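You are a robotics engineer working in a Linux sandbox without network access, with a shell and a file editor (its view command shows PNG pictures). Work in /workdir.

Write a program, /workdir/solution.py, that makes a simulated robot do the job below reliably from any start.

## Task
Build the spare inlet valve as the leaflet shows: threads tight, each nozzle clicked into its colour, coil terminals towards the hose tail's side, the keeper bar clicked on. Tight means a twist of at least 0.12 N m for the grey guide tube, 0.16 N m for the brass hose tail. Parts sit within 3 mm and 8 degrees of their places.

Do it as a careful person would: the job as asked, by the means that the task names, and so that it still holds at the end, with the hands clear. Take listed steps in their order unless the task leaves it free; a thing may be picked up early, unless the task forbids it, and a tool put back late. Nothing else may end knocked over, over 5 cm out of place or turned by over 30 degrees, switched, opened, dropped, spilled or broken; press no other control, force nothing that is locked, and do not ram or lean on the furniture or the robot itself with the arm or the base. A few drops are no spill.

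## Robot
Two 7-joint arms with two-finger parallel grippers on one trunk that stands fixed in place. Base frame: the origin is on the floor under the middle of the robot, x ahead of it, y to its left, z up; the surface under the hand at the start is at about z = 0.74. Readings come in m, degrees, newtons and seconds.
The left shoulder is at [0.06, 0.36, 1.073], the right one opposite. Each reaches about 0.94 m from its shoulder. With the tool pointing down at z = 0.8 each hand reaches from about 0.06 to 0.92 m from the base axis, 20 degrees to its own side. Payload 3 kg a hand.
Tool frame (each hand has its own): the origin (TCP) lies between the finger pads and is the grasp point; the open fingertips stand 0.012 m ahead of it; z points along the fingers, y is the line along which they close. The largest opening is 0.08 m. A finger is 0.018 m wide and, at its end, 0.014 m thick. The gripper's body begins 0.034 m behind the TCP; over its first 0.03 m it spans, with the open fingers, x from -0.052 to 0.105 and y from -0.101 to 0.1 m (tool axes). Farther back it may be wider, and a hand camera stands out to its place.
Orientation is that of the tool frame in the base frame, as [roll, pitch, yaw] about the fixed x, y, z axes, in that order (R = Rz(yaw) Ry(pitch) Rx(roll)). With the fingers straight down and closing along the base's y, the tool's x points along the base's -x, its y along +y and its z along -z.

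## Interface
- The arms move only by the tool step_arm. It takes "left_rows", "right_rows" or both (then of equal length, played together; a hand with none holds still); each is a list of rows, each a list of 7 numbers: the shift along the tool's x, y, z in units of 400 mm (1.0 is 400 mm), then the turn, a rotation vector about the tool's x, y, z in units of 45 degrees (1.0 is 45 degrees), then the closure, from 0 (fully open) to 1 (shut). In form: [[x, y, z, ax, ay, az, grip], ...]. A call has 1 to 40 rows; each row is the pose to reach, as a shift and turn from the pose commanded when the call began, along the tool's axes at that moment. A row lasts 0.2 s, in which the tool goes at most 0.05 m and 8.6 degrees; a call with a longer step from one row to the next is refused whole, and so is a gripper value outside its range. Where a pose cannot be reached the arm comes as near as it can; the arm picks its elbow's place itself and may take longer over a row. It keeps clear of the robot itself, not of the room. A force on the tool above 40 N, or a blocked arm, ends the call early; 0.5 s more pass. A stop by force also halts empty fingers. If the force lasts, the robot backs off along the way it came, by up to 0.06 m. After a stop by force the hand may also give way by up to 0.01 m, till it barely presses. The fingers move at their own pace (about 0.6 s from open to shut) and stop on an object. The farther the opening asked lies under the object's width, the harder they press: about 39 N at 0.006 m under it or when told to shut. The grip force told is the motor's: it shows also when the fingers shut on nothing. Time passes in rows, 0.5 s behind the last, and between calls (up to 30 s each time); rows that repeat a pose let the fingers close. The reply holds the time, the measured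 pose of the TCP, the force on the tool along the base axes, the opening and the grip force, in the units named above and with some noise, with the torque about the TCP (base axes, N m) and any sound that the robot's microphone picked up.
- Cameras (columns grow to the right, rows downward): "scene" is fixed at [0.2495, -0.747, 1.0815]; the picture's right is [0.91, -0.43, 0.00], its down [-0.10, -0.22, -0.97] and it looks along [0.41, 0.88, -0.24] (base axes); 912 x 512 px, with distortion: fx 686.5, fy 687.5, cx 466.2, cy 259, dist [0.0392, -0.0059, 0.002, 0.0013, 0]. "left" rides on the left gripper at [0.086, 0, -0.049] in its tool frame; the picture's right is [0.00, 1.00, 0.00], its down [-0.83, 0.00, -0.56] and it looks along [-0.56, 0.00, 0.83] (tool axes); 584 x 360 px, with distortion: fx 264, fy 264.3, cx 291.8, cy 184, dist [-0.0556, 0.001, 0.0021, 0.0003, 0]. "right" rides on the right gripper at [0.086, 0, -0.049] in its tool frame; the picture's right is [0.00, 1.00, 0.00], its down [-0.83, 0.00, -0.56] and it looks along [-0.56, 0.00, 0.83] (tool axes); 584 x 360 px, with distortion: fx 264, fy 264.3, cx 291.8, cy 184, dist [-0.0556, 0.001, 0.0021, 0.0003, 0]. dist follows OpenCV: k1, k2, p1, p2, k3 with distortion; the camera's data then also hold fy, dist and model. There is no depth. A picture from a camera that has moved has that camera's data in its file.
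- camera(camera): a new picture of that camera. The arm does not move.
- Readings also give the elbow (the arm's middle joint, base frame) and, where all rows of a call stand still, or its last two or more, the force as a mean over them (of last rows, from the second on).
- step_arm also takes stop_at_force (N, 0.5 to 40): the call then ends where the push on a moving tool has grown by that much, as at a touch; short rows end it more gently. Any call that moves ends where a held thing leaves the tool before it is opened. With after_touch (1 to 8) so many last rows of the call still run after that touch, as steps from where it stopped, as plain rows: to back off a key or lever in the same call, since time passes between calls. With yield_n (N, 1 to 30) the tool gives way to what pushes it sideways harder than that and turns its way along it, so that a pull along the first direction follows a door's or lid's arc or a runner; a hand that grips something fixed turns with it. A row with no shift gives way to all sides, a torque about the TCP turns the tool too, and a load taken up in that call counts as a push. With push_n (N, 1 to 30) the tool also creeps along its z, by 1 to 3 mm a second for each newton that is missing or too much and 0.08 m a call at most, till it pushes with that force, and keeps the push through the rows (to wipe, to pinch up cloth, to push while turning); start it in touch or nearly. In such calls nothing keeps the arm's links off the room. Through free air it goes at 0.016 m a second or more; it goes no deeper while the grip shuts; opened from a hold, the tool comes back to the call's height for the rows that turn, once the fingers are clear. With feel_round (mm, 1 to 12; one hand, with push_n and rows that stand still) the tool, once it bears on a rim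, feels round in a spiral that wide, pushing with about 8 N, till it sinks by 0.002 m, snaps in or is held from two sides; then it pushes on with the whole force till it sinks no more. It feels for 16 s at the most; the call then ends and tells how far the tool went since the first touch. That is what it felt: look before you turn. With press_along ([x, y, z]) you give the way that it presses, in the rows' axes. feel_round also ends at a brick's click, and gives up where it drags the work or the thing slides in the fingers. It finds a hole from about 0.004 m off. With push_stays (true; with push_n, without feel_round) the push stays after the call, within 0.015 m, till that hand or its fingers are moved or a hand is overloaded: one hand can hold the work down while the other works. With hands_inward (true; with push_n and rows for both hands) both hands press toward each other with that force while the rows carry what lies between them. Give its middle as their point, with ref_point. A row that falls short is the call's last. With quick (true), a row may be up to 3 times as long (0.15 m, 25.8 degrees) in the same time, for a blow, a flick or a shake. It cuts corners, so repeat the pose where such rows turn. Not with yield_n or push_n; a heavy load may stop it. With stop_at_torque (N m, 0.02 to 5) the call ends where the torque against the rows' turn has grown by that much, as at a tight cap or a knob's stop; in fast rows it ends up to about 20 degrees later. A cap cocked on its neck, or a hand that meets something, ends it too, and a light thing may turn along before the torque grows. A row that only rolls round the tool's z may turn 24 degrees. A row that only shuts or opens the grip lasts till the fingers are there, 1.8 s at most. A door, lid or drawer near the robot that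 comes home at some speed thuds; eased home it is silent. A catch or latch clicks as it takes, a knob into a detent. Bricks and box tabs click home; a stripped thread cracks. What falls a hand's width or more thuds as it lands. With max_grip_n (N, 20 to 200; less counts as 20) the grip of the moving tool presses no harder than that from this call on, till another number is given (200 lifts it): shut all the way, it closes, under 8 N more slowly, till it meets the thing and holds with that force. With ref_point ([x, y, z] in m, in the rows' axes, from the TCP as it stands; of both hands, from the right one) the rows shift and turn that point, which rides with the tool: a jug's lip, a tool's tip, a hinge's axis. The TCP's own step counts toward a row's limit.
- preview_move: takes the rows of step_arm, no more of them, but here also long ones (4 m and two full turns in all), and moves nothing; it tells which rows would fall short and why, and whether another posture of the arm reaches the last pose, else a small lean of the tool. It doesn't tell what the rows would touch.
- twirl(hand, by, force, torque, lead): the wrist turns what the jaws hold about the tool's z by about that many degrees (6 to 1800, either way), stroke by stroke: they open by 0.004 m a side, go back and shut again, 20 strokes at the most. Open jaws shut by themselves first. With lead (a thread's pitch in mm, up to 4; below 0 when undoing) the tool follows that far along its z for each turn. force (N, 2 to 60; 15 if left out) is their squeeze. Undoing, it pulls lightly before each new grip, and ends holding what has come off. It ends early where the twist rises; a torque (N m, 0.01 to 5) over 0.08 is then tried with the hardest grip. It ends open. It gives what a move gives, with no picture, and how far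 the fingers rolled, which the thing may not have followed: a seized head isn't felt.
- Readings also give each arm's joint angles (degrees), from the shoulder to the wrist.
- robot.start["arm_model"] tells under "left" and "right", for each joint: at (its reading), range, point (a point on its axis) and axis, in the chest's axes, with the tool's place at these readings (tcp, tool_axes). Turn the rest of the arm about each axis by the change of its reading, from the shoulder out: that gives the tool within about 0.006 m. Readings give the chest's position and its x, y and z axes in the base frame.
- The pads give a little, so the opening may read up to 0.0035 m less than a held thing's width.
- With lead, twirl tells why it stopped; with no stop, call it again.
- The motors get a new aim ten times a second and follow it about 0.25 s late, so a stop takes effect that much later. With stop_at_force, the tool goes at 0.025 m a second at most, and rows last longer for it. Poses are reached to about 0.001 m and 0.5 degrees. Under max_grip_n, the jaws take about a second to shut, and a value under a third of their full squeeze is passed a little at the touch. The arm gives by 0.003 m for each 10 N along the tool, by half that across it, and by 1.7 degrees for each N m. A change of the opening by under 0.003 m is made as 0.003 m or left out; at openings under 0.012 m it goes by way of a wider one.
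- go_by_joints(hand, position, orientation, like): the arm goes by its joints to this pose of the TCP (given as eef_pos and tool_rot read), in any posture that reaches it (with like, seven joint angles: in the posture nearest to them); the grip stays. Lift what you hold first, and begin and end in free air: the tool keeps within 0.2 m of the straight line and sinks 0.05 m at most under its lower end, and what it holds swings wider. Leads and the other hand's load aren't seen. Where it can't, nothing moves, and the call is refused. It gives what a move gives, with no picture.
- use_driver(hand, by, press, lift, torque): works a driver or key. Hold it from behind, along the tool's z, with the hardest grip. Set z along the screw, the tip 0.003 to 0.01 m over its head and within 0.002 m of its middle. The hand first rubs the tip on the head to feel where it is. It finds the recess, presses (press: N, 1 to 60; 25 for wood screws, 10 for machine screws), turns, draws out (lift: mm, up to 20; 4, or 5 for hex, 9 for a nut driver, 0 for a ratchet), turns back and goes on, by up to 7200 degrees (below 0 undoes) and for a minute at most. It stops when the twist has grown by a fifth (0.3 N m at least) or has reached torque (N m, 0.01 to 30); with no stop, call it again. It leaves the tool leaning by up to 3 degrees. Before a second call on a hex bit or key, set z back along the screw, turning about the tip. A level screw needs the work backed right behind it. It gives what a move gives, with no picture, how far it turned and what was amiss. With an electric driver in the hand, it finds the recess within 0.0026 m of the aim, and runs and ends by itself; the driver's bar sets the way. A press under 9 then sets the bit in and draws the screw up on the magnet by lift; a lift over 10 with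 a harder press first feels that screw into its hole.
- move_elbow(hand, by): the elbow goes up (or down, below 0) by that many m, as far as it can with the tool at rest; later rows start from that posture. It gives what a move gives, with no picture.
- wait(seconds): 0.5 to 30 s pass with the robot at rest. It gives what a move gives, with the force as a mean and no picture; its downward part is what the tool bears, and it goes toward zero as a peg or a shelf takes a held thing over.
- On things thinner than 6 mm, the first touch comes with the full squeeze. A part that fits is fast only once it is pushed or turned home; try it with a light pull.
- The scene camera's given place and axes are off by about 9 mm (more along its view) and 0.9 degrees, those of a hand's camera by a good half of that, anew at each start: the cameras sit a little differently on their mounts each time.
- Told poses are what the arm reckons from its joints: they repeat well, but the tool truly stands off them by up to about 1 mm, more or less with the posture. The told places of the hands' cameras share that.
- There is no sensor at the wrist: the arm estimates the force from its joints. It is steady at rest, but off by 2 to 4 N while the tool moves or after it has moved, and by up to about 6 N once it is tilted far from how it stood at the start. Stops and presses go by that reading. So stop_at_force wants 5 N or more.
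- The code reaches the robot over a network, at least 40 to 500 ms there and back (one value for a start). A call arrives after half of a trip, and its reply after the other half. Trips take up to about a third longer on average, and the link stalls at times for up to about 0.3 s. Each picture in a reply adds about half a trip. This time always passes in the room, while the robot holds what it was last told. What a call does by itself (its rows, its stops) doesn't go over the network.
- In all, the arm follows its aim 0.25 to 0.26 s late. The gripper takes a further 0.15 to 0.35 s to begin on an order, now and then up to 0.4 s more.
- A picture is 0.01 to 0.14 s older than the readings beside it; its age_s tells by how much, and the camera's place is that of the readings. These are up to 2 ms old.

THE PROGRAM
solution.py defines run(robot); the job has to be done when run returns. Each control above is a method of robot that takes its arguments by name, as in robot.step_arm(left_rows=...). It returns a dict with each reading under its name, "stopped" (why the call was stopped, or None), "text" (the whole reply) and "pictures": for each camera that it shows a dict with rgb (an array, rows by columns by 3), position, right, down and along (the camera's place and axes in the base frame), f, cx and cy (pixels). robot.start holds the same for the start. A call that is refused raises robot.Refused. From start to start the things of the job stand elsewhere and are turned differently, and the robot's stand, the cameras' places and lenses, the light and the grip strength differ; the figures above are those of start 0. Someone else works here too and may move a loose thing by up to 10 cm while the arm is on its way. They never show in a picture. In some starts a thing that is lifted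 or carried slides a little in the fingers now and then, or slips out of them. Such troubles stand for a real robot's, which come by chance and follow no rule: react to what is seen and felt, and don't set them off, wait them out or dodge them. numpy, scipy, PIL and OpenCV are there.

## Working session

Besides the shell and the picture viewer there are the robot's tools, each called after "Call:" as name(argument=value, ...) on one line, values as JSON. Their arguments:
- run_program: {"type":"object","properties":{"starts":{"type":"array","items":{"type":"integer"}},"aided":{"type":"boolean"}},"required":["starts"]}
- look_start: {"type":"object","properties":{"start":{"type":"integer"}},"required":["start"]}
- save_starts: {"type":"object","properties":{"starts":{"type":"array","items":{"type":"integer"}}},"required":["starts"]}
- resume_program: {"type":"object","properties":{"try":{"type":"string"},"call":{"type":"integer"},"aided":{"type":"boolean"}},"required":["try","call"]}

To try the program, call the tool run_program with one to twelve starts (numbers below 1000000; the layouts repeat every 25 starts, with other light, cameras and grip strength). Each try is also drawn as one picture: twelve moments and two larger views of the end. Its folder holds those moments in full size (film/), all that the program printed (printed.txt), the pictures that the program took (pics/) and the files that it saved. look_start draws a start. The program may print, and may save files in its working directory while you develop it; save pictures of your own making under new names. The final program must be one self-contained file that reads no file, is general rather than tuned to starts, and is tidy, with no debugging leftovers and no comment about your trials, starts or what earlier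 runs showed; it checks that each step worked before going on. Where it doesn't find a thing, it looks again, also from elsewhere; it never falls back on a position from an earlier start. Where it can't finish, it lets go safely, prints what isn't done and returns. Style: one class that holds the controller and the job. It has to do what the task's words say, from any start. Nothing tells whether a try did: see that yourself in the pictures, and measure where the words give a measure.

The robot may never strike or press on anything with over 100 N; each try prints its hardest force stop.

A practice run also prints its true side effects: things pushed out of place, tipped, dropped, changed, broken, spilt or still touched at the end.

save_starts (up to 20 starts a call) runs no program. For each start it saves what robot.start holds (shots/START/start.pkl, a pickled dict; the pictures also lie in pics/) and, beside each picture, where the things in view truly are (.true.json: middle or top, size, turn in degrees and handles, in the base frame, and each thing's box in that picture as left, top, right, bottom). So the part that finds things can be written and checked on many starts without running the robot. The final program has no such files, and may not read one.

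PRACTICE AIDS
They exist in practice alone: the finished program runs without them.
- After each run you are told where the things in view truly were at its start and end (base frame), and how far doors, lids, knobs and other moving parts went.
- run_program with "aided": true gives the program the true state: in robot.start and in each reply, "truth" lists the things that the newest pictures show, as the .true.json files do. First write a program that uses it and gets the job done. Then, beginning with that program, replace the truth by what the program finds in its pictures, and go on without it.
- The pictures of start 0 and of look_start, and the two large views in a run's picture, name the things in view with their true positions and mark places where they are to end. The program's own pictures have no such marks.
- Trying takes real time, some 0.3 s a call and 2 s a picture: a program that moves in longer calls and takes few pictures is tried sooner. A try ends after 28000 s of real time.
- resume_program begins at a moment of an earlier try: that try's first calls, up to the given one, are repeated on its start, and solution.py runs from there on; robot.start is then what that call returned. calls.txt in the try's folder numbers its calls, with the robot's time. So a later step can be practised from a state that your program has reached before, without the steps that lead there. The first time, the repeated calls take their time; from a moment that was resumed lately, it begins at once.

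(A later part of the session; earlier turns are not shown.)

```bash
cd /workdir; cat dev/p1.py
```

```text
"""Builds the spare inlet valve with two arms and their hand cameras.

Lengths are in millimetres, angles in degrees, and poses are 4 x 4 matrices in the base frame.
A part's own frame has its origin under its foot and z along its axis as it sits in the valve.
The valve's frame has its origin on the mat under the middle of the seats and x towards the inlet.
"""
import contextlib
import itertools
from collections import Counter
from types import SimpleNamespace as Record

import cv2
import numpy as np
from numpy.linalg import inv, norm
from scipy.optimize import least_squares
from scipy.spatial import KDTree
from scipy.spatial.transform import Rotation

DBG=0
X, Y, Z = np.eye(3)
SIDE = {"left": 1, "right": -1}
OTHER = {"left": "right", "right": "left"}


# ---------------------------------------------------------------- poses

def shift(x=0.0, y=0.0, z=0.0):
    pose = np.eye(4)
    pose[:3, 3] = x, y, z
    return pose


def turn(axis, degrees=1.0):
    pose = np.eye(4)
    pose[:3, :3] = cv2.Rodrigues(np.radians(degrees) * np.asarray(axis, float))[0]
    return pose


def carry(pose, points):
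    return np.asarray(points) @ pose[:3, :3].T + pose[:3, 3]


def nudged(pose, step):
    """The pose after a shift (step[:3]) and a turn about its origin (step[3:]), in outer axes."""
    result = turn(step[3:]) @ pose
    result[:3, 3] = pose[:3, 3] + step[:3]
    return result


def offset(start, end):
    """The step that nudges start to end."""
    spin = Rotation.from_matrix(end[:3, :3] @ start[:3, :3].T).as_rotvec(degrees=True)
    return np.r_[end[:3, 3] - start[:3, 3], spin]


def unit(vectors):
    return vectors / (norm(vectors, axis=-1, keepdims=True) + 1e-12)


def bearing(vector):
    return np.degrees(np.arctan2(vector[1], vector[0]))


def angle(a, b):
    return np.degrees(np.arctan2(norm(np.cross(a, b)), np.dot(a, b)))


def wrapped(degrees):
    return (degrees + 180) % 360 - 180


DOWN = turn(Y, 180)


# ---------------------------------------------------------------- shapes

RED, BRICK, ORANGE, YELLOW, GREEN, BLUE, GREY, STEEL, PALE, MAT, DARK = (1 << bit for bit in range(11))
WARM = RED | BRICK | ORANGE | YELLOW
HUES = WARM | GREEN | BLUE
RING = np.array([[np.cos(a), np.sin(a), 0] for a in np.linspace(0, 2 * np.pi, 24, endpoint=False)])


def block(xs, ys, zs, colour=0):
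    low, high = np.sort([xs, ys, zs]).T.astype(float)
    corners = np.array(list(itertools.product(xs, ys, zs)), float)
    return Record(low=low, high=high, radius=0, corners=corners, colour=colour)


def cylinder(radius, zs, colour=0, at=(0, 0), bore=0, floor=-np.inf):
    solid = block((at[0] - radius, at[0] + radius), (at[1] - radius, at[1] + radius), zs, colour)
    solid.radius, solid.at, solid.bore, solid.floor = radius, np.array(at, float), bore, floor
    solid.corners = np.vstack([radius * RING + [*at, z] for z in zs])
    return solid


ROW = (78, 26, -26, -78)
PORT_X, INLET_X = -40, 52
BODY = [block((-15.6, 15.6), (-92.3, 92.3), (0.8, 21.2)),
        cylinder(14.5, (0, 20.7), at=(INLET_X, 0)),
        cylinder(12.9, (20.7, 35.1), at=(INLET_X, 0), bore=10.1, floor=21.6)] + [
    solid for y in ROW for solid in (
        cylinder(13.8, (22.5, 35.2), at=(0, y), bore=10.4, floor=27.8),
        cylinder(2.8, (27.8, 27.9), at=(0, y)),
        cylinder(7.6, (0, 12.5), at=(PORT_X, y)),
        cylinder(8.7, (12.5, 22.2), HUES, at=(PORT_X, y)),
        cylinder(6.3, (22.2, 34), at=(PORT_X, y), bore=4.3, floor=22))]
BOARD = block((-165.5, 105.5), (-310.5, 310.5), (-11, 0))
TABLE_EDGE = -212
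MAT_MIDDLE, MAT_HALF = np.array([-30, 0]), np.array([131, 306.3])
FIXTURES = ([block((-28, 28), (side * 88, side * 110), (0, 12), WARM) for side in (1, -1)]
            + [block((-135, -95), (side * 48, side * 56), (0, 8), WARM) for side in (1, -1)]
            + [block((-135, 40), (-277, -253), (0, 12), WARM)])


def skin_of(shape, pitch=3):
    """Points spread over a shape's surface."""
    points = []
    for solid in shape:
        xs, ys, zs = (np.linspace(low, high, int((high - low) / pitch) + 2)
                      for low, high in zip(solid.low, solid.high))
        if solid.radius:
            points += [radius * RING[::1 + (radius < 7)] + [*solid.at, z] for z in zs
                       for radius in (np.arange(solid.radius, 0, -5) if z in zs[[0, -1]] else [solid.radius])]
        else:
            grid = np.stack(np.meshgrid(xs, ys, zs), -1).reshape(-1, 3)
            points.append(grid[((grid == solid.low) | (grid == solid.high)).any(1)])
    return np.vstack(points)


def kind_of(name, colour, middle, shape, top, foot=(), turns=range(0, 360, 15)):
    """A kind of part.

    It is sought by a colour whose middle lies at a height on its axis. It is gripped at the top height to be
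    fitted, and at one of the foot heights to be handed over. The turns about its axis leave it as it was.
    """
    skin = skin_of(shape, 2)
    return Record(name=name, colour=colour, middle=middle, shape=shape, top=top, foot=foot, turns=turns,
                  skin=skin, size=norm(skin - middle * Z, axis=1).max(), length=skin[:, 2].max())


STRAINER = kind_of("strainer", ORANGE, 13,
                   [cylinder(9.8, (0, 8.5), STEEL | GREY), cylinder(9.8, (8.5, 12), ORANGE),
                    cylinder(4, (12, 28), ORANGE)],
                   top=28, foot=(3, 0))
TAIL = kind_of("hose tail", YELLOW, 13,
               [cylinder(16.5, (0, 16), YELLOW), cylinder(7.6, (16, 40), YELLOW, bore=5.4)],
               top=33, foot=(7, 3))
PLUNGER = kind_of("plunger", BRICK, 2, [cylinder(9.8, (0, 4.5), BRICK), cylinder(4, (4.5, 27), STEEL)],
                  top=25, foot=(0, -2.5, 2.5))
TUBE = kind_of("guide tube", GREY, 15, [cylinder(17.4, (0, 15), GREY), cylinder(6, (15, 56), GREY)],
               top=47, foot=(7, 2, -2, 14))
NOZZLES = [kind_of(name + " nozzle", colour, 12,
                   [cylinder(3.7, (0, 8.5), colour), cylinder(7.1, (8.5, 19.2), colour),
                    cylinder(6.4, (19.2, 20), colour, bore=2.7, floor=9)],
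                   top=20, foot=(-3, -5))
           for name, colour in (("red", RED), ("yellow", YELLOW), ("green", GREEN), ("blue", BLUE))]
COIL = kind_of("coil", BLUE, 14.5,
               [cylinder(16.4, (0, 29), BLUE, bore=6.8), block((14, 21.8), (-8.7, 8.7), (7.5, 20.5), BLUE),
                block((21.8, 30), (4.3, 5.5), (11, 17), YELLOW), block((21.8, 30), (-5.5, -4.3), (11, 17), YELLOW),
                block((-11.8, -11.7), (-11.5, 11.5), (7.6, 19.8), PALE)],
               top=28, foot=(2, -4), turns=[0])
BAR = kind_of("keeper bar", GREY, 4,
              [block((-11, 11), (-92, 92), (0, 8.5), GREY)] + [cylinder(7.4, (8.5, 8.6), GREY, at=(0, y)) for y in ROW],
              top=9, turns=[0, 180])
KINDS = [BAR, COIL, TUBE, TAIL, STRAINER, PLUNGER, *NOZZLES]


def pads(opening):
    return [block((-9, 9), (side * opening / 2, side * (opening / 2 + 9)), (-5, 9.4)) for side in (1, -1)]


def fingers(opening):
    return [block((-half, half), (side * opening / 2, side * (opening / 2 + thick)), zs) for side in (1, -1)
            for half, thick, zs in ((9.2, 14, (-2, 12.2)), (10, 19, (-14, -2)), (10.5, 27, (-40, -14)))]


def outline(shape, eye):
    """Points on the edges of a shape as seen from the eye, and the way each edge runs there."""
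    points, ways = [], []
    for solid in shape:
        size = solid.high - solid.low
        if solid.radius:
            rims = [(solid.radius, solid.low[2]), (solid.radius, solid.high[2])]
            if solid.bore:
                rims.append((solid.bore, solid.high[2]))
                if solid.floor < solid.low[2]:
                    rims.append((solid.bore, solid.low[2]))
            for radius, z in rims:
                points.append(radius * RING + [*solid.at, z])
                ways.append(np.cross(Z, RING))
            towards = eye[:2] - solid.at
            spread = np.degrees(np.arccos(min(solid.radius / norm(towards), 1)))
            lines = [(turn(Z, bearing(towards) + side * spread)[:3, 0] * solid.radius
                      + [*solid.at, solid.low[2]], 2) for side in (1, -1)]
        else:
            lines = [(corner, k) for corner in solid.corners for k in range(3) if corner[k] == solid.low[k]]
        for start, k in lines:
            count = int(np.clip(size[k] / 2, 0, 16))
            way = np.eye(3)[k]
            points.append(start + np.outer((np.arange(count) + 1) / (count + 1), way * size[k]))
            ways.append(np.tile(way, (count, 1)))
    return np.vstack(points), np.vstack(ways)


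def screened(shape, eye, points, slack=0.15):
    """Which of the points the shape hides from the eye."""
    sight = points - eye + 1e-9

    def between(k, low, high):
        a, b = (low - eye[k]) / sight[:, k], (high - eye[k]) / sight[:, k]
        return np.minimum(a, b), np.maximum(a, b)

    def within(radius, at):
        start = eye[:2] - at
        a, b = (sight[:, :2] ** 2).sum(1), sight[:, :2] @ start
        root = np.sqrt(np.maximum(b * b - a * (start @ start - radius ** 2), 0))
        return (-b - root) / a, (-b + root) / a

    def common(*spans):
        return np.max([span[0] for span in spans], 0), np.min([span[1] for span in spans], 0)

    hidden = np.zeros(len(points), bool)
    for solid in shape:
        if solid.radius:
            spans = [within(solid.radius - slack, solid.at), between(2, solid.low[2], solid.high[2] - slack)]
        else:
            spans = [between(k, solid.low[k] + slack, solid.high[k] - slack) for k in range(3)]
        enter, leave = np.clip(common(*spans), 0, 1)
        hit = leave > enter + 1e-5
        if solid.radius and solid.bore:
            hollow = common(within(solid.bore + slack, solid.at),
                            between(2, solid.floor - slack, solid.high[2] + 1))
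            hit &= (hollow[0] > enter) | (hollow[1] < leave)
        hidden |= hit
    return hidden


# ---------------------------------------------------------------- pictures

def camera_pose(picture):
    pose = shift(*1000 * np.asarray(picture["position"]))
    axes = np.transpose([picture["right"], picture["down"], picture["along"]])
    pose[:3, :3] = Rotation.from_matrix(axes).as_matrix()
    return pose


def straightened(picture):
    """The picture without its distortion, and its camera matrix."""
    lens = np.array([[picture["f"], 0, picture["cx"]], [0, picture["fy"], picture["cy"]], [0, 0, 1]])
    maps = cv2.initUndistortRectifyMap(lens, np.asarray(picture["dist"]), None, lens,
                                       picture["rgb"].shape[1::-1], cv2.CV_32FC1)
    rgb = np.asarray(picture["rgb"], np.float32)
    return cv2.remap(rgb, *maps, cv2.INTER_CUBIC, borderMode=cv2.BORDER_REPLICATE), lens


def table_colour(rgb):
    pixels = rgb[:250].reshape(-1, 3)
    low, high = np.percentile(pixels.sum(1), (85, 98))
    return pixels[(pixels.sum(1) >= low) & (pixels.sum(1) <= high)].mean(0)


def colour_bits(rgb, white):
    """For each pixel, one bit for every colour that it may have."""
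    smooth = np.maximum(cv2.GaussianBlur(rgb, (0, 0), 0.7) / np.float32(white), 0)
    red, green, blue = np.log(smooth + 0.04).transpose(2, 0, 1)
    warm, cool, light = red - green, blue - green, smooth.max(2)
    hue, depth = np.degrees(np.arctan2(cool, warm)), np.hypot(warm, cool)
    tint = light - smooth.min(2)
    inner = (tint > 0.36 * cv2.dilate(tint, np.ones((5, 5)))) | (depth > 0.6)
    tests = {colour: inner & (hue > low) & (hue < high) & (depth > least) for colour, low, high, least in (
        (RED, -8, 20, 0.2), (BRICK, -30, -3, 0.16), (ORANGE, -68, -26, 0.42),
        (YELLOW, -105, -64, 0.2), (GREEN, -160, -120, 0.22), (BLUE, 92, 145, 0.2))}
    near_blue = cv2.dilate(np.uint8(tests[BLUE] & (depth > 0.3)), np.ones((5, 5))) > 0
    tests[RED] |= tests[BRICK] & (cv2.dilate(np.uint8(tests[RED] & (depth > 0.7)), np.ones((7, 7))) > 0)
    tests[GREY] = ((cool > np.interp(light, (0.2, 0.3, 0.6), (-0.04, 0, 0.042))) & (warm > -0.11) & (depth < 0.22)
                   & ~near_blue)
    tests[STEEL] = (abs(cool) < 0.08) & (abs(warm) < 0.09) & (light < 0.55)
    tests[PALE] = (depth < 0.14) & (warm > -0.1) & (light > 0.3)
    tests[MAT] = (warm < -0.11) & (warm > -0.45) & (cool < 0.06) & (cool > -0.25) & (light < 0.6)
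    tests[DARK] = smooth[..., 0] < 0.5 * cv2.dilate(smooth[..., 0], np.ones((31, 31)))
    return sum(test * np.uint16(colour) for colour, test in tests.items())


def eye_of(view):
    return view.tool @ view.mount


def projection(view):
    return view.lens @ inv(eye_of(view))[:3]


def project(view, points):
    matrix = projection(view)
    image = np.asarray(points) @ matrix[:, :3].T + matrix[:, 3]
    return image[..., :2] / np.maximum(image[..., 2:], 5)


def on_plane(view, pixels, height):
    """Where the sight lines through the pixels meet a level plane."""
    eye = eye_of(view)
    sight = np.c_[pixels, np.ones(len(pixels))] @ (eye[:3, :3] @ inv(view.lens)).T
    return eye[:3, 3] + sight * (height - eye[2, 3]) / np.minimum(sight[:, 2:], -0.05)


def paint(canvas, view, shape, pose, value, grow=0):
    for solid in shape:
        hull = cv2.convexHull(np.int32(np.round(project(view, carry(pose, solid.corners)))))
        cv2.fillConvexPoly(canvas, hull, value)
        if grow:
            cv2.polylines(canvas, [hull], True, value, 2 * grow)


def open_pixels(view, things=(), grow=2):
    """The pixels that show neither the fingers nor any of the things."""
    clear = np.ones(view.rgb.shape[:2], np.uint8)
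    for shape, pose in [(fingers(view.opening), view.tool), *things]:
        paint(clear, view, shape, pose, 0, grow)
    return clear


def edge_offsets(view, pixels, normals, reach):
    """How far along each normal the nearest clear edge lies, and how clear it is."""
    steps = np.arange(-reach - 1, reach + 1.01, 0.25)
    profile = 0
    for aside in (-0.7, 0, 0.7):
        spots = (pixels + aside * normals[:, ::-1] * [1, -1])[:, None] + steps[:, None] * normals[:, None]
        profile = profile + cv2.remap(view.smooth, np.float32(spots), None, cv2.INTER_CUBIC) / 3
    slope, steps = norm(profile[:, 4:] - profile[:, :-4], axis=2), steps[3:-3]
    before, here, after = slope[:, :-2], slope[:, 1:-1], slope[:, 2:]
    merit = ((here >= before) & (here > after)) * here * np.exp(-0.8 * (steps / reach) ** 2)
    best = np.arange(len(pixels)), merit.argmax(1)
    bend = np.minimum(before[best] - 2 * here[best] + after[best], -1e-6)
    found = steps[best[1]] + np.clip(0.125 * (before[best] - after[best]) / bend, -0.25, 0.25)
    return found, (merit[best] > 0) * np.clip((here[best] - 3) / 10, 0, 1)


def in_sight(view, points, screens):
    """Which of the points are in the picture and hidden by none of the screens."""
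    eye, pixels = eye_of(view)[:3, 3], project(view, points)
    keep = ((pixels > 6) & (pixels < np.subtract(view.rgb.shape[1::-1], 7))).all(1)
    for screen, at in screens:
        keep[keep] = ~screened(screen, carry(inv(at), eye), carry(inv(at), points[keep]))
    return keep


def edge_terms(view, shape, pose, screens, reach):
< truncated lines 347-518 >
...eturn scores * cell ** 2, areas[:, 0] / np.maximum(areas[:, 1], 60 / cell ** 2)


def share_covered(kind, pose, windows):
    """The area by which the pictures bear a part's colours out, and which share of the part that is."""
    scores, shares = cover(kind, [pose], windows, kind.size / 60)
    return scores[0, 0], shares[0]


def attitudes(kind):
    """The ways in which a part may stand, lean or lie."""
    if kind is BAR:
        return [turn(Z, yaw) for yaw in range(-90, 90, 6)]
    tilts, spins = ((0, 25, 90), range(0, 360, 45)) if kind is COIL else ((0, 25, 75, 90, 105, 120, 180), [0])
    return [turn(Z, yaw) @ turn(Y, tilt) @ turn(Z, spin) for tilt in tilts
            for yaw in (range(0, 360, 30 if kind is not COIL else 45) if tilt % 180 else [0]) for spin in spins]


def headroom(points, board):
    """How far the lowest of the points stands above the ground."""
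    return (points[:, 2] - ground_at(board, points)).min()


def footing(kind, pose, board):
    """From 1 for a part that rests on the ground to 0 for one far above or below it."""
    if carry(inv(board), middle_of(kind, pose))[0] < TABLE_EDGE:
        return 0
    gap = headroom(carry(pose, kind.skin), board)
    return 0.8 + 0.2 / (1 + (gap / 3) ** 2) if gap > 0 else 1 / (1 + (gap / 8) ** 2)


def search_pose(kind, spot, windows, board):
    """The few poses near a spot in which a part's shape best covers its colours in the pictures."""
    down = shift(z=-kind.middle)

    def best_of(poses, cells, reach, count):
        cell = kind.size / cells
        steps = np.linspace(-reach, reach, 2 * min(int(reach / cell), 12) + 1)
        moves = np.array(list(itertools.product(steps, steps, steps[abs(steps) < 14])))
        scores = cover(kind, np.array(poses) @ down, windows, cell, moves)[0]
        poses = [shift(*moves[row.argmax()]) @ pose for pose, row in zip(poses, scores)]
        merits = [row.max() * footing(kind, pose @ down, board) for pose, row in zip(poses, scores)]
        return [poses[k] for k in np.argsort(merits)[::-1][:count]]

    found = []
    for pose in best_of([shift(*spot) @ attitude for attitude in attitudes(kind)], 18,
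                        kind.size * (1 if kind is BAR else 0.5), 3):
        for degrees, cells in ((14, 24), (7, 32)):
            axes = [Z / 3] if kind is BAR else pose[:3, :3].T[:2 + (kind is COIL)]
            tips = itertools.product((0, -degrees, degrees), repeat=len(axes))
            pose, = best_of([nudged(pose, np.r_[0, 0, 0, np.dot(tip, axes)]) for tip in tips],
                            cells, kind.size * degrees / 70, 1)
        found.append(pose @ down)
    return found


def locate(kind, pose, views, things, slips, doubt, tool):
    """Finds a held part, starting from some slides along the tool's x and z and some swings between the pads.

    Returns the pose and the share of the part that its colours bear out.
    """
    windows = [window(view, things, middle_of(kind, pose), kind.colour) for view in views]
    sights, pivot, best = sights_of(views, things), tool @ shift(z=6), Record(merit=-np.inf)
    for x, z, swing in sorted(itertools.product(*slips), key=norm):
        start = pivot @ shift(x, 0, z) @ turn(Y, swing) @ inv(pivot) @ pose
        if best.merit < 0 or share_covered(kind, start, windows)[1] > 0.7 * best.share:
            fit, support = refine(kind.shape, start, sights, doubt, (3, 2.5, 2, 1.5, 1.5, 1.5), pivot)
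            share = share_covered(kind, fit, windows)[1]
            slip = offset(pivot, fit @ inv(pose) @ pivot)
            merit = (0.2 + support - 0.004 * norm(slip)) * share
            if DBG>1: print('   ', x, z, swing, offset(inv(tool) @ pose, inv(tool) @ fit)[[0, 2, 4]], round(share, 2), round(support, 2), round(merit, 3))
            if merit > best.merit:
                best = Record(merit=merit, pose=fit, share=share, support=support)
    if DBG: locate.support = best.support
    return best.pose, best.share


LEVELS = np.array([-5, 2, 8, 15, 25, 35, 45])
CELLS = np.stack(np.meshgrid(LEVELS, np.arange(-480, 480, 2), np.arange(-230, 300, 2), indexing="ij")[::-1], -1,
                 dtype=np.float32)


def colour_cloud(views, things, board, colour):
    """Which cells over the table most pictures show in a colour that none of the things explains."""
    seen, found = np.zeros((2, *CELLS.shape[:3]), np.uint8)
    rows, columns = np.float32(np.indices(CELLS.shape[1:3]))
    for view in views:
        shown = np.uint8(view.bits & colour > 0) & open_pixels(view, mimics(things, colour))
        marked = open_pixels(view, things) + 2 * shown
        for k, corner in enumerate(CELLS[:, 0, 0]):
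            matrix = projection(view) @ board @ np.c_[[2, 0, 0, 0], [0, 2, 0, 0], [*corner, 1]]
            layer = cv2.warpPerspective(marked, matrix, rows.shape[::-1], flags=cv2.WARP_INVERSE_MAP)
            a, b, c = np.float32(matrix[2])
            layer *= abs(a * columns + b * rows + c - 215) < 215
            seen[k] += layer > 0
            found[k] += layer > 1
    return (found >= 2) & (found >= 0.66 * seen)


def ground_at(board, points):
    """The height of the mat or the table under each point."""
    spots = carry(inv(board), points)[..., :2]
    on_board = ((spots >= BOARD.low[:2]) & (spots <= BOARD.high[:2])).all(-1)
    return board[2, 3] + np.where(on_board, 0, BOARD.low[2])


def middle_of(kind, pose):
    return carry(pose, kind.middle * Z)


def tilt_of(pose):
    return angle(pose[:3, 2], Z)


def best_windows(views, things, point, colour, count=4):
    """The nearest views that have the point in plain sight, each with its clear pixels."""
    chosen = []
    for view in sorted(views, key=lambda view: norm(eye_of(view)[:3, 3] - point)):
        column, row = np.int32(project(view, point))
        if 8 < column < view.rgb.shape[1] - 8 and 8 < row < view.rgb.shape[0] - 8 and len(chosen) < count:
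            clear = window(view, things, point, colour)[1]
            if clear[row - 6:row + 7, column - 6:column + 7].mean() > 0.5:
                chosen.append((view, clear))
    return chosen


def spun(kind, pose):
    """Poses to start a fit from. A coil gets several, since one of its terminals passes for the other."""
    return [pose @ turn(Z, degrees) for degrees in ((0, -11, 11, -22, 22) if kind is COIL else [0])]


def settle(kind, pose, windows, things, board):
    """Fits a rough pose to the edges, and sets it on the ground if it is near that."""
    sights = sights_of([view for view, _ in windows], things)
    pose, support = refine(kind.shape, pose, sights, [2, 2, 2, 8, 8, 8], (3, 2.5, 2, 1.5, 1.5, 1.5))
    if kind is COIL and tilt_of(pose) > 120:
        pose = pose @ COIL_OVER
    height = ground_at(board, pose[:3, 3]) if kind is not BAR else pose[2, 3]
    height = min((height, board[2, 3]), key=lambda level: abs(level - pose[2, 3]))
    if tilt_of(pose) < 18 and abs(height - pose[2, 3]) < 4.5:
        standing = shift(*middle_of(kind, pose)[:2], height) @ turn(Z, bearing(pose[:3, 0]))
        standing = refine(kind.shape, standing, sights, [2, 2, 0.1, 1e-3, 1e-3, 8], (3, 2.5, 2, 1.5, 1.5, 1.5))
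        if tilt_of(pose) < 8 or standing[1] > 0.85 * support:
            return standing
    gap = headroom(carry(pose, kind.skin), board)
    return (shift(z=-gap) @ pose if -2.5 < gap < 1.5 else pose), support


def identify(kinds, spot, windows, things, board, guesses=()):
    """The part that best explains the pictures of a spot, or None."""
    best = None
    for kind in kinds if len(windows) > 1 else []:
        rough = search_pose(kind, spot, windows, board) + list(guesses)
        if kind is PLUNGER:
            rough.append(rough[0] @ shift(z=kind.shape[0].high[2]) @ turn(X, 180))
        for pose in rough:
            if share_covered(kind, pose, windows)[1] > 0.4:
                pose, support = max((settle(kind, start, windows, things, board) for start in spun(kind, pose)),
                                    key=lambda fit: fit[1])
                area, share = share_covered(kind, pose, windows)
                merit = area * (0.2 + support) * footing(kind, pose, board)
                if DBG>1: print('    ',kind.name,round(area),round(share,2),round(support,2),round(footing(kind,pose,board),2),round(tilt_of(pose)),round(bearing(pose[:,2])))
                if share > max(0.45, 1 - support) and support > 0.2 and merit > (best.merit if best else 0):
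                    best = Record(kind=kind, pose=pose, seat=None, moves=0, merit=merit, share=share, support=support)
    return best


def find_parts(views, things, board):
    """The parts on the table, other than the known things."""
    things, parts = list(things), []
    for colour in dict.fromkeys(kind.colour for kind in KINDS):
        cloud, blanks = colour_cloud(views, things, board, colour), 0
        while blanks < 6:
            mass = cv2.GaussianBlur(np.float32(cloud.sum(0)), (0, 0), 3)
            peak = np.unravel_index(mass.argmax(), mass.shape)
            if mass[peak] < 0.12:
                break
            near = norm(CELLS[0, ..., :2] - CELLS[0][peak][:2], axis=-1) < 14
            spot = carry(board, CELLS[cloud & near].mean(0))
            part = identify([kind for kind in KINDS if kind.colour == colour], spot,
                            best_windows(views, things, spot, colour), things, board)
            if DBG: print(colour, mass[peak].round(2), spot.round(), part and (part.kind.name, "%.2f %.2f"%(part.share,part.support)))
            cloud &= ~near
            if part and not any(distance(other.kind.shape, carry(inv(other.pose), middle_of(part.kind, part.pose))) < 0
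                                for other in parts):
                parts.append(part)
                things.append((part.kind.shape, part.pose))
                cloud &= colour_cloud(views, things, board, colour)
            else:
                blanks += 1
    return parts


def distance(shape, points):
    """How far each point lies outside a shape."""
    gaps = []
    for solid in shape:
        beyond = np.maximum(solid.low - points, points - solid.high)
        if solid.radius:
            beyond = np.stack([norm(points[..., :2] - solid.at, axis=-1) - solid.radius, beyond[..., 2]], -1)
        gaps.append(norm(np.maximum(beyond, 0), axis=-1) + np.minimum(beyond.max(-1), 0))
    return np.min(gaps, 0)


COIL_OVER = shift(z=29) @ turn(X, 180)
LEAFLET = [block((0, 6), (-216, 216), (0, 310), HUES | GREY)]
LEAFLET_LEAN = 30
LEAFLET_DARK = [(-54, 41), (-72, 41), (-102, 41), (-132, 41), (-152, 41), (-102, 71),
                (141, 76), (128, 79), (116, 66), (102, 72), (90, 58), (76, 65), (63, 50)]
LEAFLET_LIGHT = [(-35, 41), (-172, 41), (-70, 64), (-135, 64), (-72, 20), (-102, 20), (-132, 20),
                 (166, 72), (38, 52), (70, 80), (130, 22), (105, 88), (20, 40)]


def find_leaflet(views, board):
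    """The leaflet's pose behind the mat, from the two dark drawings along its foot, or None."""
    marks = np.array([(0, y, z) for y, z in LEAFLET_DARK + LEAFLET_LIGHT])
    wanted = np.float32([1] * len(LEAFLET_DARK) + [-1] * len(LEAFLET_LIGHT))
    feet = np.array([(x, y, BOARD.low[2]) for x in range(120, 250, 4) for y in range(-180, 180, 5)])
    darkness = [cv2.GaussianBlur(np.float32(view.bits & DARK > 0), (0, 0), 2) * open_pixels(view) for view in views]
    best, found = 6, None
    for yaw in range(-18, 19, 2):
        attitude = turn(Z, yaw) @ turn(Y, LEAFLET_LEAN)
        points = carry(board, feet[:, None] + carry(attitude, marks))
        scores = sum(cv2.remap(dark, np.float32(project(view, points)), None, cv2.INTER_NEAREST) @ wanted
                     for view, dark in zip(views, darkness))
        if scores.max() > best:
            best, found = scores.max(), board @ shift(*feet[scores.argmax()]) @ attitude
    if DBG: print('leaflet', best)
    return found


def port_nozzles(views, body):
    """The kinds of nozzle in the order of the ports, from the colours of the ports' collars."""
    collars, sights = [solid for solid in BODY if solid.colour], sights_of(views, [(BODY, body)])
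    votes = np.array([[share_shown([collar], body, kind.colour, sights) for kind in NOZZLES] for collar in collars])
    if DBG: print(votes.diagonal(), np.sort(votes)[:, -2])
    return [NOZZLES[k] for k in max(itertools.permutations(range(4)), key=lambda order: votes[range(4), order].sum())]


def share_shown(shape, pose, colour, sights):
    """The share of a shape's visible points that some (view, screens) pairs show in a colour."""
    points, hits = carry(pose, skin_of([solid for solid in shape if solid.colour & colour], 2)), []
    for view, screens in sights:
        columns, rows = np.int32(np.round(project(view, points[in_sight(view, points, [(shape, pose), *screens])]))).T
        hits += list(view.bits[rows, columns] & colour > 0)
    return sum(hits) / max(len(hits), 1)


def rise_of(points, before, after):
    """How far the points have risen from one view to the next."""
    def colours(view, spots):
        return cv2.remap(view.smooth, np.float32(project(view, spots))[None], None, cv2.INTER_LINEAR)

    return min(np.arange(0, 7, 0.5),
               key=lambda rise: abs(colours(after, points + rise * Z) - colours(before, points)).mean())


def hidden_share(part, things, eye):
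    """The share of a part that the things hide from the eye."""
    points = carry(part.pose, part.kind.skin[::7])
    return np.any([screened(shape, carry(inv(pose), eye), carry(inv(pose), points)) for shape, pose in things], 0).mean()


def label_vote(view, pose):
    """How much better a coil's label reads the right way up than upside down, or 0 if it doesn't show."""
    if angle(carry(inv(pose), eye_of(view)[:3, 3])[:2] @ np.eye(2, 3), -X) > 45:
        return 0
    ink = np.zeros((44, 72), np.float32)
    for word, left, right, top in (("230", 9, 42, 2), ("V", 48, 63, 2), ("50", 9, 31, 25), ("Hz", 37, 62, 25)):
        glyphs = cv2.putText(np.zeros((80, 200), np.uint8), word, (5, 60), cv2.FONT_HERSHEY_SIMPLEX, 2, 255, 7)
        x, y, width, height = cv2.boundingRect(glyphs)
        ink[top:top + 15, left:right] = cv2.resize(glyphs[y:y + height, x:x + width], (right - left, 15),
                                                   interpolation=cv2.INTER_AREA)
    label = (16.5 * np.array([turn(Z, degrees)[:3, 0] for degrees in np.linspace(135, 225, 104)])
             + np.linspace(22, 7.5, 58)[:, None, None] * Z)
    light = cv2.remap(view.rgb, np.float32(project(view, carry(pose, label))), None, cv2.INTER_CUBIC).sum(2)
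    light = np.log(np.maximum(light, np.percentile(light[8:-8, 20:-20], 2)).clip(0) + 10)
    light, text = (cv2.GaussianBlur(image, (0, 0), blur) - cv2.GaussianBlur(image, (0, 0), 6)
                   for image, blur in ((light, 0.5), (-ink, 1.8)))
    upright, over = (cv2.matchTemplate(light, way, cv2.TM_CCOEFF_NORMED).max() for way in (text, cv2.flip(text, -1)))
    return upright - over if max(upright, over) > 0.5 else 0
```

```bash
cd /workdir; sed -n 345,520p dev/p1.py
```

```text
def edge_terms(view, shape, pose, screens, reach):
    """A shape's visible edge points, with the pull that the picture has on each.

    Returns the points, the pixels that each moves per millimetre, its offset and its weight.
    """
    points, ways = outline(shape, carry(inv(pose), eye_of(view)[:3, 3]))
    points, ways = carry(pose, points), ways @ pose[:3, :3].T
    keep = in_sight(view, points, [(shape, pose), *screens])
    points, ways, pixels = points[keep], ways[keep], project(view, points[keep])
    if not len(points):
        return points, points, np.zeros(0), np.zeros(0)
    normals = (project(view, points + 0.1 * ways) - pixels)[:, ::-1] * [1, -1]
    normals /= norm(normals, axis=1, keepdims=True) + 1e-12
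    pulls = np.transpose([((project(view, points + 0.01 * axis) - pixels) * normals).sum(1) * 100
                          for axis in np.eye(3)])
    offsets, weights = edge_offsets(view, pixels, normals, reach)
    return points, pulls, offsets, weights / (1 + (offsets / (0.3 * reach)) ** 2)


def levers(points, pulls, origin):
    """Pixels per step of nudged() for points that turn about the origin."""
    return np.c_[pulls, np.radians(np.cross(points - origin, pulls))]


def rough_board(views, height):
    """The valve's frame from the smallest rectangle round the mat."""
    spots = []
    for view in views:
        mat = cv2.morphologyEx(np.uint8(view.bits & MAT > 0) & open_pixels(view, grow=10),
                               cv2.MORPH_OPEN, np.ones((7, 7)))
        contours = [c[:, 0] for c in cv2.findContours(mat, cv2.RETR_EXTERNAL, cv2.CHAIN_APPROX_NONE)[0]]
        if contours:
            spots.append(on_plane(view, max(contours, key=cv2.contourArea), height)[:, :2])
    if not spots:
        return None
    middle, size, yaw = cv2.minAreaRect(np.float32(np.vstack(spots)))
    if abs(min(size) - 2 * MAT_HALF[0]) > 60 or abs(max(size) - 2 * MAT_HALF[1]) > 90:
        return None
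    yaw = (yaw + 90 * (size[0] > size[1]) + 90) % 180 - 90
    return shift(*middle, height) @ turn(Z, yaw) @ shift(*-MAT_MIDDLE)


def calibrate_on_mat(views, board):
    """Moves the cameras' mounts until the mat's border is one true rectangle in all views. Returns its frame."""
    mounts = {view.hand: (view.mount, view.mount.copy()) for view in views}

    def beyond(view, pixels, frame):
        spots = carry(inv(frame), on_plane(view, pixels, frame[2, 3]))[:, :2]
        return (abs(spots - MAT_MIDDLE) - MAT_HALF).max(1)

    borders = []
    for view in views:
        mat = cv2.morphologyEx(np.uint8(view.bits & MAT > 0), cv2.MORPH_OPEN, np.ones((3, 3)))
        contours = cv2.findContours(mat, cv2.RETR_EXTERNAL, cv2.CHAIN_APPROX_NONE)[0]
        pixels = np.vstack([c[::3, 0] for c in contours if len(c) > 150] or [np.zeros((0, 2), int)])
        clear = cv2.erode(open_pixels(view, grow=14), np.ones((5, 5)), borderValue=0)
        pixels = pixels[(clear[pixels[:, 1], pixels[:, 0]] > 0) & (abs(beyond(view, pixels, board)) < 30)]
        slope = [beyond(view, pixels + step, board) - beyond(view, pixels, board) for step in np.eye(2)]
        borders.append((view, pixels, np.hypot(*slope) + 0.1))

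    def placed(values):
        for (mount, told), step in zip(mounts.values(), values[4:].reshape(2, 6)):
            mount[:] = nudged(told, step)
        return nudged(board, np.r_[values[:2], 0, 0, 0, values[2]])

    def misfit(values):
        frame = placed(values)
        misses = [beyond(view, pixels, frame) / grain + values[3] for view, pixels, grain in borders]
        return np.concatenate(misses + [values[4:] / np.tile([4, 4, 4, 0.4, 0.4, 0.4], 2)])

    fits = []
    for scales in ((8, 2, 0.7), (2, 0.7)):
        fit = Record(x=np.r_[0, 0, 0, 1.2, np.zeros(12)])
        for scale in scales:
            fit = least_squares(misfit, fit.x, loss="cauchy", f_scale=scale)
        fits.append(fit)
    if DBG: print([round(fit.cost) for fit in fits])
    return placed(min(fits, key=lambda fit: fit.cost).x)


def calibrate_on_body(views, body, reaches=(6, 5, 4, 3, 3, 2, 2, 2, 1.5, 1.5, 1.5)):
    """Refines one camera's mount and the body's pose on the edges of the body and the finger pads."""
    mount = views[0].mount
    damping = np.diag([0.5] * 3 + [5] * 3 + [0.5] * 3 + [1e9, 1e9, 5])
    for reach in reaches:
        slopes, offsets, weights = [], [], []
        for view in views:
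            jaws = [(fingers(view.opening), view.tool)]
            for shape, pose, screens in ((BODY, body, jaws), (pads(view.opening), view.tool, [])):
                points, pulls, found, trust = edge_terms(view, shape, pose, screens, reach)
                own = -levers(carry(inv(view.tool), points), pulls @ view.tool[:3, :3], mount[:3, 3])
                slopes.append(np.c_[own, levers(points, pulls, body[:3, 3]) * (shape is BODY)])
                offsets.append(found)
                weights.append(trust * (1 if shape is BODY else 0.3))
        slopes, offsets, weights = np.vstack(slopes), np.concatenate(offsets), np.concatenate(weights)
        step = np.linalg.solve(slopes.T @ (slopes * weights[:, None]) + damping, slopes.T @ (weights * offsets))
        mount[:] = nudged(mount, step[:6])
        body = nudged(body, step[6:])
    return body, weights.mean()


def refine(shape, guess, sights, doubt, reaches=(2.5, 2, 1.5, 1.5, 1.5), frame=None):
    """Fits a pose to the edges in some (view, screens) pairs, within a doubt along and about a frame's axes.

    Returns the pose and how well the edges bear it out, from 0 to 1.
    """
    moved = frame = shift(*guess[:3, 3]) if frame is None else frame
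    axes = np.kron(np.eye(2), frame[:3, :3])
    pose, stiffness = guess, axes / np.square(doubt) @ axes.T
    for reach in reaches:
        points, pulls, offsets, weights = map(np.concatenate, zip(*[
            edge_terms(view, shape, pose, screens, reach) for view, screens in sights]))
        if len(points) < 12:
            return pose, 0.0
        slopes = levers(points, pulls, moved[:3, 3])
        moved = nudged(moved, np.linalg.solve(slopes.T @ (slopes * weights[:, None]) + stiffness,
                                              slopes.T @ (weights * offsets) - stiffness @ offset(frame, moved)))
        pose = moved @ inv(frame) @ guess
    return pose, weights.mean()


def sights_of(views, things):
    return [(view, [(fingers(view.opening), view.tool), *things]) for view in views]


def mimics(things, colour):
    """The solids among the things that could be taken for something of a colour."""
    return [([solid], pose) for shape, pose in things for solid in shape
            if solid.colour & (WARM if colour & WARM else colour)]


def window(view, things, point, colour):
    """A view, with the pixels in which none of the things hides or mimics something of a colour at a point."""
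    ends = np.array([point, point + 5 * unit(eye_of(view)[:3, 3] - point)])
    nearer = [([solid], pose) for shape, pose in things for solid in shape
              if np.diff(distance([solid], carry(inv(pose), ends))) < 0]
    return view, open_pixels(view, nearer + mimics(things, colour), grow=1)


def cover(kind, poses, windows, cell, moves=np.zeros((1, 3))):
    """How well a shape covers its colours in some (view, clear pixels) pairs.

    Returns the right less the wrong area for each pose and each move of it, and the whole area for each pose.
    """
    shape, poses = [solid for solid in kind.shape if solid.colour], np.asarray(poses)
    turns, places = poses[:, :3, :3].transpose(0, 2, 1), poses[:, None, :3, 3]
    middles = np.array([(solid.low + solid.high) / 2 for solid in shape]) @ turns + places
    middle = middles.mean((0, 1))
    colours = np.array(list({solid.colour for solid in shape}), np.uint16)
    weights = np.where(colours == kind.colour, 1, 0.6)
    scores, areas = np.zeros((len(poses), len(moves))), np.zeros((len(poses), 2))
    for view, clear in windows:
        eye = eye_of(view)
        zoom = max((middle - eye[:3, 3]) @ eye[:3, 2], 30) / view.lens[0, 0] / cell
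        outlines = [zoom * project(view, solid.corners @ turns + places) for solid in shape]
        every = np.concatenate(outlines, 1).reshape(-1, 2)
        low = every.min(0)
        size = np.minimum(np.ptp(every, axis=0), 250).astype(int) + 2
        slides = zoom * (project(view, middle + moves) - project(view, middle))
        rim = int(min(abs(slides).max(), 100)) + 1
        crop = np.c_[np.eye(2) * zoom, rim - low], tuple(size + 2 * rim)
        bits, seen = (cv2.warpAffine(layer, *crop, flags=cv2.INTER_NEAREST) for layer in (view.bits, clear))
        gains = np.float32(np.where(bits[..., None] & colours, weights, -0.6 * weights) * seen[..., None])
        for n, order in enumerate(np.argsort(-norm(middles - eye[:3, 3], axis=2))):
            canvas = np.zeros(size[::-1], np.uint16)
            for k in order:
                hull = cv2.convexHull(np.int32(8 * (outlines[k][n] - low)))
                cv2.fillConvexPoly(canvas, hull, shape[k].colour, cv2.LINE_8, 3)
            matches = cv2.matchTemplate(gains, np.float32(canvas[..., None] == colours), cv2.TM_CCORR)
            scores[n] += cv2.remap(matches, np.float32(slides + rim)[None], None, cv2.INTER_LINEAR)[0]
            main = (canvas == kind.colour) & (seen[rim:-rim, rim:-rim] > 0)
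            areas[n] += np.count_nonzero(bits[rim:-rim, rim:-rim][main] & kind.colour), main.sum()
    return scores * cell ** 2, areas[:, 0] / np.maximum(areas[:, 1], 60 / cell ** 2)
```

```bash
cd /workdir; cat dev/p2.py
```

```text
# ---------------------------------------------------------------- reach and room

SHOULDER = np.array([60, 360, 1073])
HAND = [block((-27, 27), (-103, 103), (-50, -33)), block((-33, 33), (-103, 103), (-105, -50)),
        block((-54, -25), (-25, 25), (-95, -48)), block((25, 66), (-15, 15), (-100, -52)),
        block((66, 107), (-22, 22), (-85, -39)), block((-48, 48), (-48, 48), (-260, -105))]
HAND_SKIN, LEAFLET_SKIN = skin_of(HAND, 9), skin_of(LEAFLET, 9) - 3 * X
BODY_SKIN, BOARD_SKIN = skin_of(BODY), skin_of([BOARD])
FIXED_SKIN = np.vstack([skin_of(FIXTURES),
                        BOARD_SKIN[((BOARD_SKIN == BOARD.low) | (BOARD_SKIN == BOARD.high))[:, :2].any(1)]])
PAD = 2.2
SPINS = np.array([turn(Z, degrees) for degrees in range(0, 360, 15)])
FINE_SPINS = np.array([*SPINS, *(turn(Z, half + more) for half in (0, 180) for more in (-10, -5, 5, 10))])
LEANS = np.array([0, -5, 5, -10, 10, -15, 15, -22, 22, -30, 30])
ATTITUDES = np.array([turn(Z, yaw) @ turn(Y, pitch) @ turn(X, roll) @ DOWN for yaw in range(0, 360, 10)
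                      for pitch in (0, -8, 8, *range(-35, -14, 4), *range(15, 36, 4)) for roll in (0, -7, 7, -14, 14)])


def across(vectors, axes):
    """The unit vectors at right angles to the axes that come nearest to the vectors."""
    return unit(vectors - (vectors * axes).sum(-1, keepdims=True) * axes)


def posture(hand, tools):
    """For each tool pose, roughly: the span from shoulder to wrist, the wrist's bend and its roll from mid-range."""
    tools = np.asarray(tools)
    along = tools[..., :3, 2]
    flange = tools[..., :3, 3] - 207 * along - SHOULDER * [1, SIDE[hand], 1]
    hinge = level = unit(np.cross(Z, flange))
    for _ in range(3):
        wrist = flange - 88 * unit(np.cross(along, hinge))
        span = norm(wrist, axis=-1, keepdims=True)
        dip = np.radians(12) + np.arccos(np.minimum((span ** 2 + 393 ** 2 - 327 ** 2) / (2 * 393 * span), 1))
        forearm = np.cos(dip) * unit(wrist) + np.sin(dip) * across(-Z, unit(wrist))
        hinge = np.cross(forearm, along)
        downward = 3 * (hinge * level).sum(-1) + 6 * np.maximum(abs((along * level).sum(-1)) - 0.6, 0)
        bend = np.arctan2(np.minimum(downward, norm(hinge, axis=-1)), (forearm * along).sum(-1))
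        hinge *= np.sign(bend)[..., None]
    x, y, _ = np.moveaxis((hinge[..., None] * tools[..., :3, :3]).sum(-2), -1, 0)
    return span[..., 0], np.degrees(bend), wrapped(45 - SIDE[hand] * np.degrees(np.arctan2(x, y)))


def strain(hand, tools):
    """For each tool pose, a cost that grows near the arm's limits and is infinite beyond them."""
    span, bend, roll = posture(hand, tools)
    excess = np.maximum([(span - 690) / 12, (22 - bend) / 8, (abs(roll) - 90) / 35], 0)
    return np.where((span < 715) & (bend > 4) & (abs(roll) < 150), (excess ** 2).sum(0), np.inf)


def gap_to(points, shape, tool):
    """The least gap, up to 10 mm, between the points and a shape that rides on the tool."""
    local = (points - tool[:3, 3]) @ tool[:3, :3]
    local = local[local[:, 2] < 22]
    least = 10
    for solid in shape:
        near = local[(abs(local[:, 0] - (solid.low[0] + solid.high[0]) / 2) < (solid.high[0] - solid.low[0]) / 2 + 10)
                     & (local[:, 2] < solid.high[2] + 10)]
        least = distance([solid], near).min(initial=least)
    return least


def crowding(tool, opening, points, board):
    """A cost that grows as the gripper comes near the points or the ground, and is infinite where it touches."""
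    shape = fingers(opening) + HAND
    if headroom(carry(tool, corners_of(shape)), board) < 0.4:
        return np.inf
    gap = gap_to(points, shape, tool)
    return max(6 - gap, 0) ** 2 / 4 if gap > 1 else np.inf


def shortfall(tool, opening, points, board):
    """How far the tool has to draw back for its fingertips to clear the ground and the points."""
    x, y, z = ((points - tool[:3, 3]) @ tool[:3, :3]).T
    ahead = z[(abs(x) < 10.5) & (abs(abs(y) - opening / 2 - 7) < 8.3)].min(initial=np.inf)
    return max(0, 13.5 - ahead, (0.6 - headroom(carry(tool, corners_of(fingers(opening))), board)) / -tool[2, 2])


def grasps(heights, pitches, spins):
    """Tool poses in a part's frame that close square to its axis, each with a cost.

    At pitch 0 the tool comes from the part's top; at 90 from its side, with the camera towards the foot.
    """
    poses = [spins @ shift(z=height) @ turn(Y, -pitch) @ DOWN @ shift(z=-PAD)
             for height in heights for pitch in pitches]
    return np.concatenate(poses), np.repeat(np.arange(len(heights)), len(pitches) * len(spins)) * 1.0


def leaning(hand, point, degrees):
    """The turn that leans an upright tool at the point back towards its shoulder."""
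    return turn(unit(np.cross(point - SHOULDER * [1, SIDE[hand], 1], Z)), degrees)


def rough_grasps(part):
    """Tool poses in a part's frame that close on it any way round, each with a cost."""
    attitudes, poses, costs = turn(Z, bearing(part.pose[:3, 2])) @ ATTITUDES, [], []
    for share, aside in itertools.product(np.linspace(0, 1, 9), (0, -4, 4, -7, 7)):
        spot = carry(part.pose, share * part.kind.length * Z)
        tools = inv(part.pose) @ shift(*spot) @ attitudes @ shift(aside, 0, -PAD)
        askew = np.degrees(np.arcsin(np.minimum(abs(tools[:, 2, 1]), 1)))
        poses.append(tools)
        costs.append(np.minimum(askew, 95 - askew) / 6 + (aside / 3.5) ** 2 + abs(share - 0.5) * 4)
    return np.concatenate(poses), np.concatenate(costs)


def bite(kind, grasp):
    """The width of the part between the pads, the middle of that width and the length on which both pads bear."""
    local = carry(inv(grasp), kind.skin)
    local = local[(abs(local[:, 0]) < 9) & (local[:, 2] > -6) & (local[:, 2] < 12)]
    if not len(local):
        return 0, 0, 0
    ys = local[:, 1]
    bearing_on = [local[(edge < 0.6) & (local[:, 2] < 9.6), ::2] for edge in (ys - ys.min(), ys.max() - ys)]
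    return np.ptp(ys), (ys.min() + ys.max()) / 2, min(norm(np.ptp(spots, axis=0)) if len(spots) else 0
                                                      for spots in bearing_on)


def fits_part(kind, grasp, width):
    """Whether the gripper touches nothing of the part but its grip."""
    return gap_to(kind.skin, fingers(width + 4) + HAND, grasp) > 1.1


def slant(tools):
    """The angle between each tool's axis and straight down."""
    return np.degrees(np.arccos(np.clip(-tools[..., 2, 2], -1, 1)))


def corners_of(shape):
    return np.vstack([solid.corners for solid in shape])


def lowest(shape, pose):
    return carry(pose, corners_of(shape))[:, 2].min()


def meeting_attitude(giver, giving, taking):
    """How to turn a part so that the two grasps on it face each other, each leaning in from its own side."""
    apart = unit(giving[:3, 2] - taking[:3, 2])
    down = across(giving[:3, 2] + taking[:3, 2] + (giving[:3, 0] + taking[:3, 0]) / 4, apart)
    attitude = np.eye(4)
    inward = -SIDE[giver] * Y
    attitude[:3, :3] = np.transpose([inward, -Z, np.cross(inward, -Z)]) @ [apart, down, np.cross(apart, down)]
    return attitude


def glide(hand, start, end, pace, turning=8):
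    """Poses from start to end, at most a pace apart, that roll the way round which the last joint allows."""
    swing = unit(np.cross(start[:3, 2], end[:3, 2])) * angle(start[:3, 2], end[:3, 2])
    rest = bearing((inv(turn(swing) @ start) @ end)[:3, 0])
    ways = []
    for roll in sorted((rest, rest - 360, rest + 360), key=abs):
        count = int(max(norm(end[:3, 3] - start[:3, 3]) / pace, np.hypot(norm(swing), roll) / turning)) + 1
        ways.append([nudged(start @ turn(Z, share * roll), share * np.r_[end[:3, 3] - start[:3, 3], swing])
                     for share in np.arange(1, count + 1) / count])
        if abs(np.diff(posture(hand, [start] + ways[-1])[2])).max() < 120:
            return ways[-1]
    return ways[0]


def thinned(poses, pace):
    """As few of the poses as keep each step within the pace and 8 degrees."""
    kept = [poses[0]]
    for pose, following in zip(poses[1:], poses[2:]):
        step = offset(kept[-1], following)
        if norm(step[:3]) > pace or norm(step[3:]) > 8.2:
            kept.append(pose)
    return kept + [poses[-1]]


def cells_of(points):
    return tuple(np.clip((points[..., k] - low) / 2, 0, 649).astype(int) for k, low in enumerate((100, -650)))


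def relief(points, margin):
    """A map of the heights that keep a margin from the table and from the points on it."""
    heights = np.full((650, 650), points[:, 2].min(), np.float32)
    np.maximum.at(heights, cells_of(points), points[:, 2])
    return cv2.dilate(heights, cv2.getStructuringElement(cv2.MORPH_ELLIPSE, (margin + 1, margin + 1))) + margin


def lifts(heights, poses, skin):
    """How far each pose has to rise for a skin that rides on it to clear the map of heights."""
    clouds = (carry(np.float32(pose), skin) for pose in poses)
    return np.array([(heights[cells_of(points)] - points[:, 2]).max() for points in clouds])


def gripper_skin(opening):
    return np.float32(np.vstack([skin_of(fingers(opening), 5), HAND_SKIN]))


def risk(board, points):
    """How bad a fall from each point would be: worse from higher up and near the table's edge."""
    x, _, z = carry(inv(board), points).T
    return np.maximum(z + 11, 0) * (1 + 3 * np.exp((TABLE_EDGE - x) / 60))


def course(hand, start, goal, heights, skin, board, hug):
    """Poses over the heights from above the start to above the goal, on the lowest of some bowed ways."""
    straight = np.array([start] + glide(hand, start, goal, 4, 2))
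    shares = np.linspace(0, np.pi, len(straight))[:, None]
    aside, best = np.cross(Z, goal[:3, 3] - start[:3, 3]), (np.inf, straight)
    for bow, wave in itertools.product((0, 0.12, -0.12, 0.25, -0.25, 0.4, -0.4), (0, 0.12, -0.12) if hug else [0]):
        poses = straight.copy()
        poses[:, :3, 3] += (bow * np.sin(shares) + wave * np.sin(2 * shares)) * aside
        way = np.r_[0, np.cumsum(np.maximum(norm(np.diff(poses[:, :2, 3], axis=0), axis=1), 2))]
        rise = lifts(heights, poses, skin)
        rise[[0, -1]] = np.maximum(rise[[0, -1]], 0)
        levels = poses[:, 2, 3] + (rise if hug else np.maximum(rise, 0))
        poses[:, 2, 3] = (levels - np.maximum(abs(way - way[:, None]) - 4, 0)).max(1)
        cost = way[-1] * ((risk(board, poses[:, :3, 3]) + 2 * np.minimum(strain(hand, poses), 200)).mean() + 10)
        best = min(best, (cost, poses), key=lambda option: option[0])
    return list(best[1])
```

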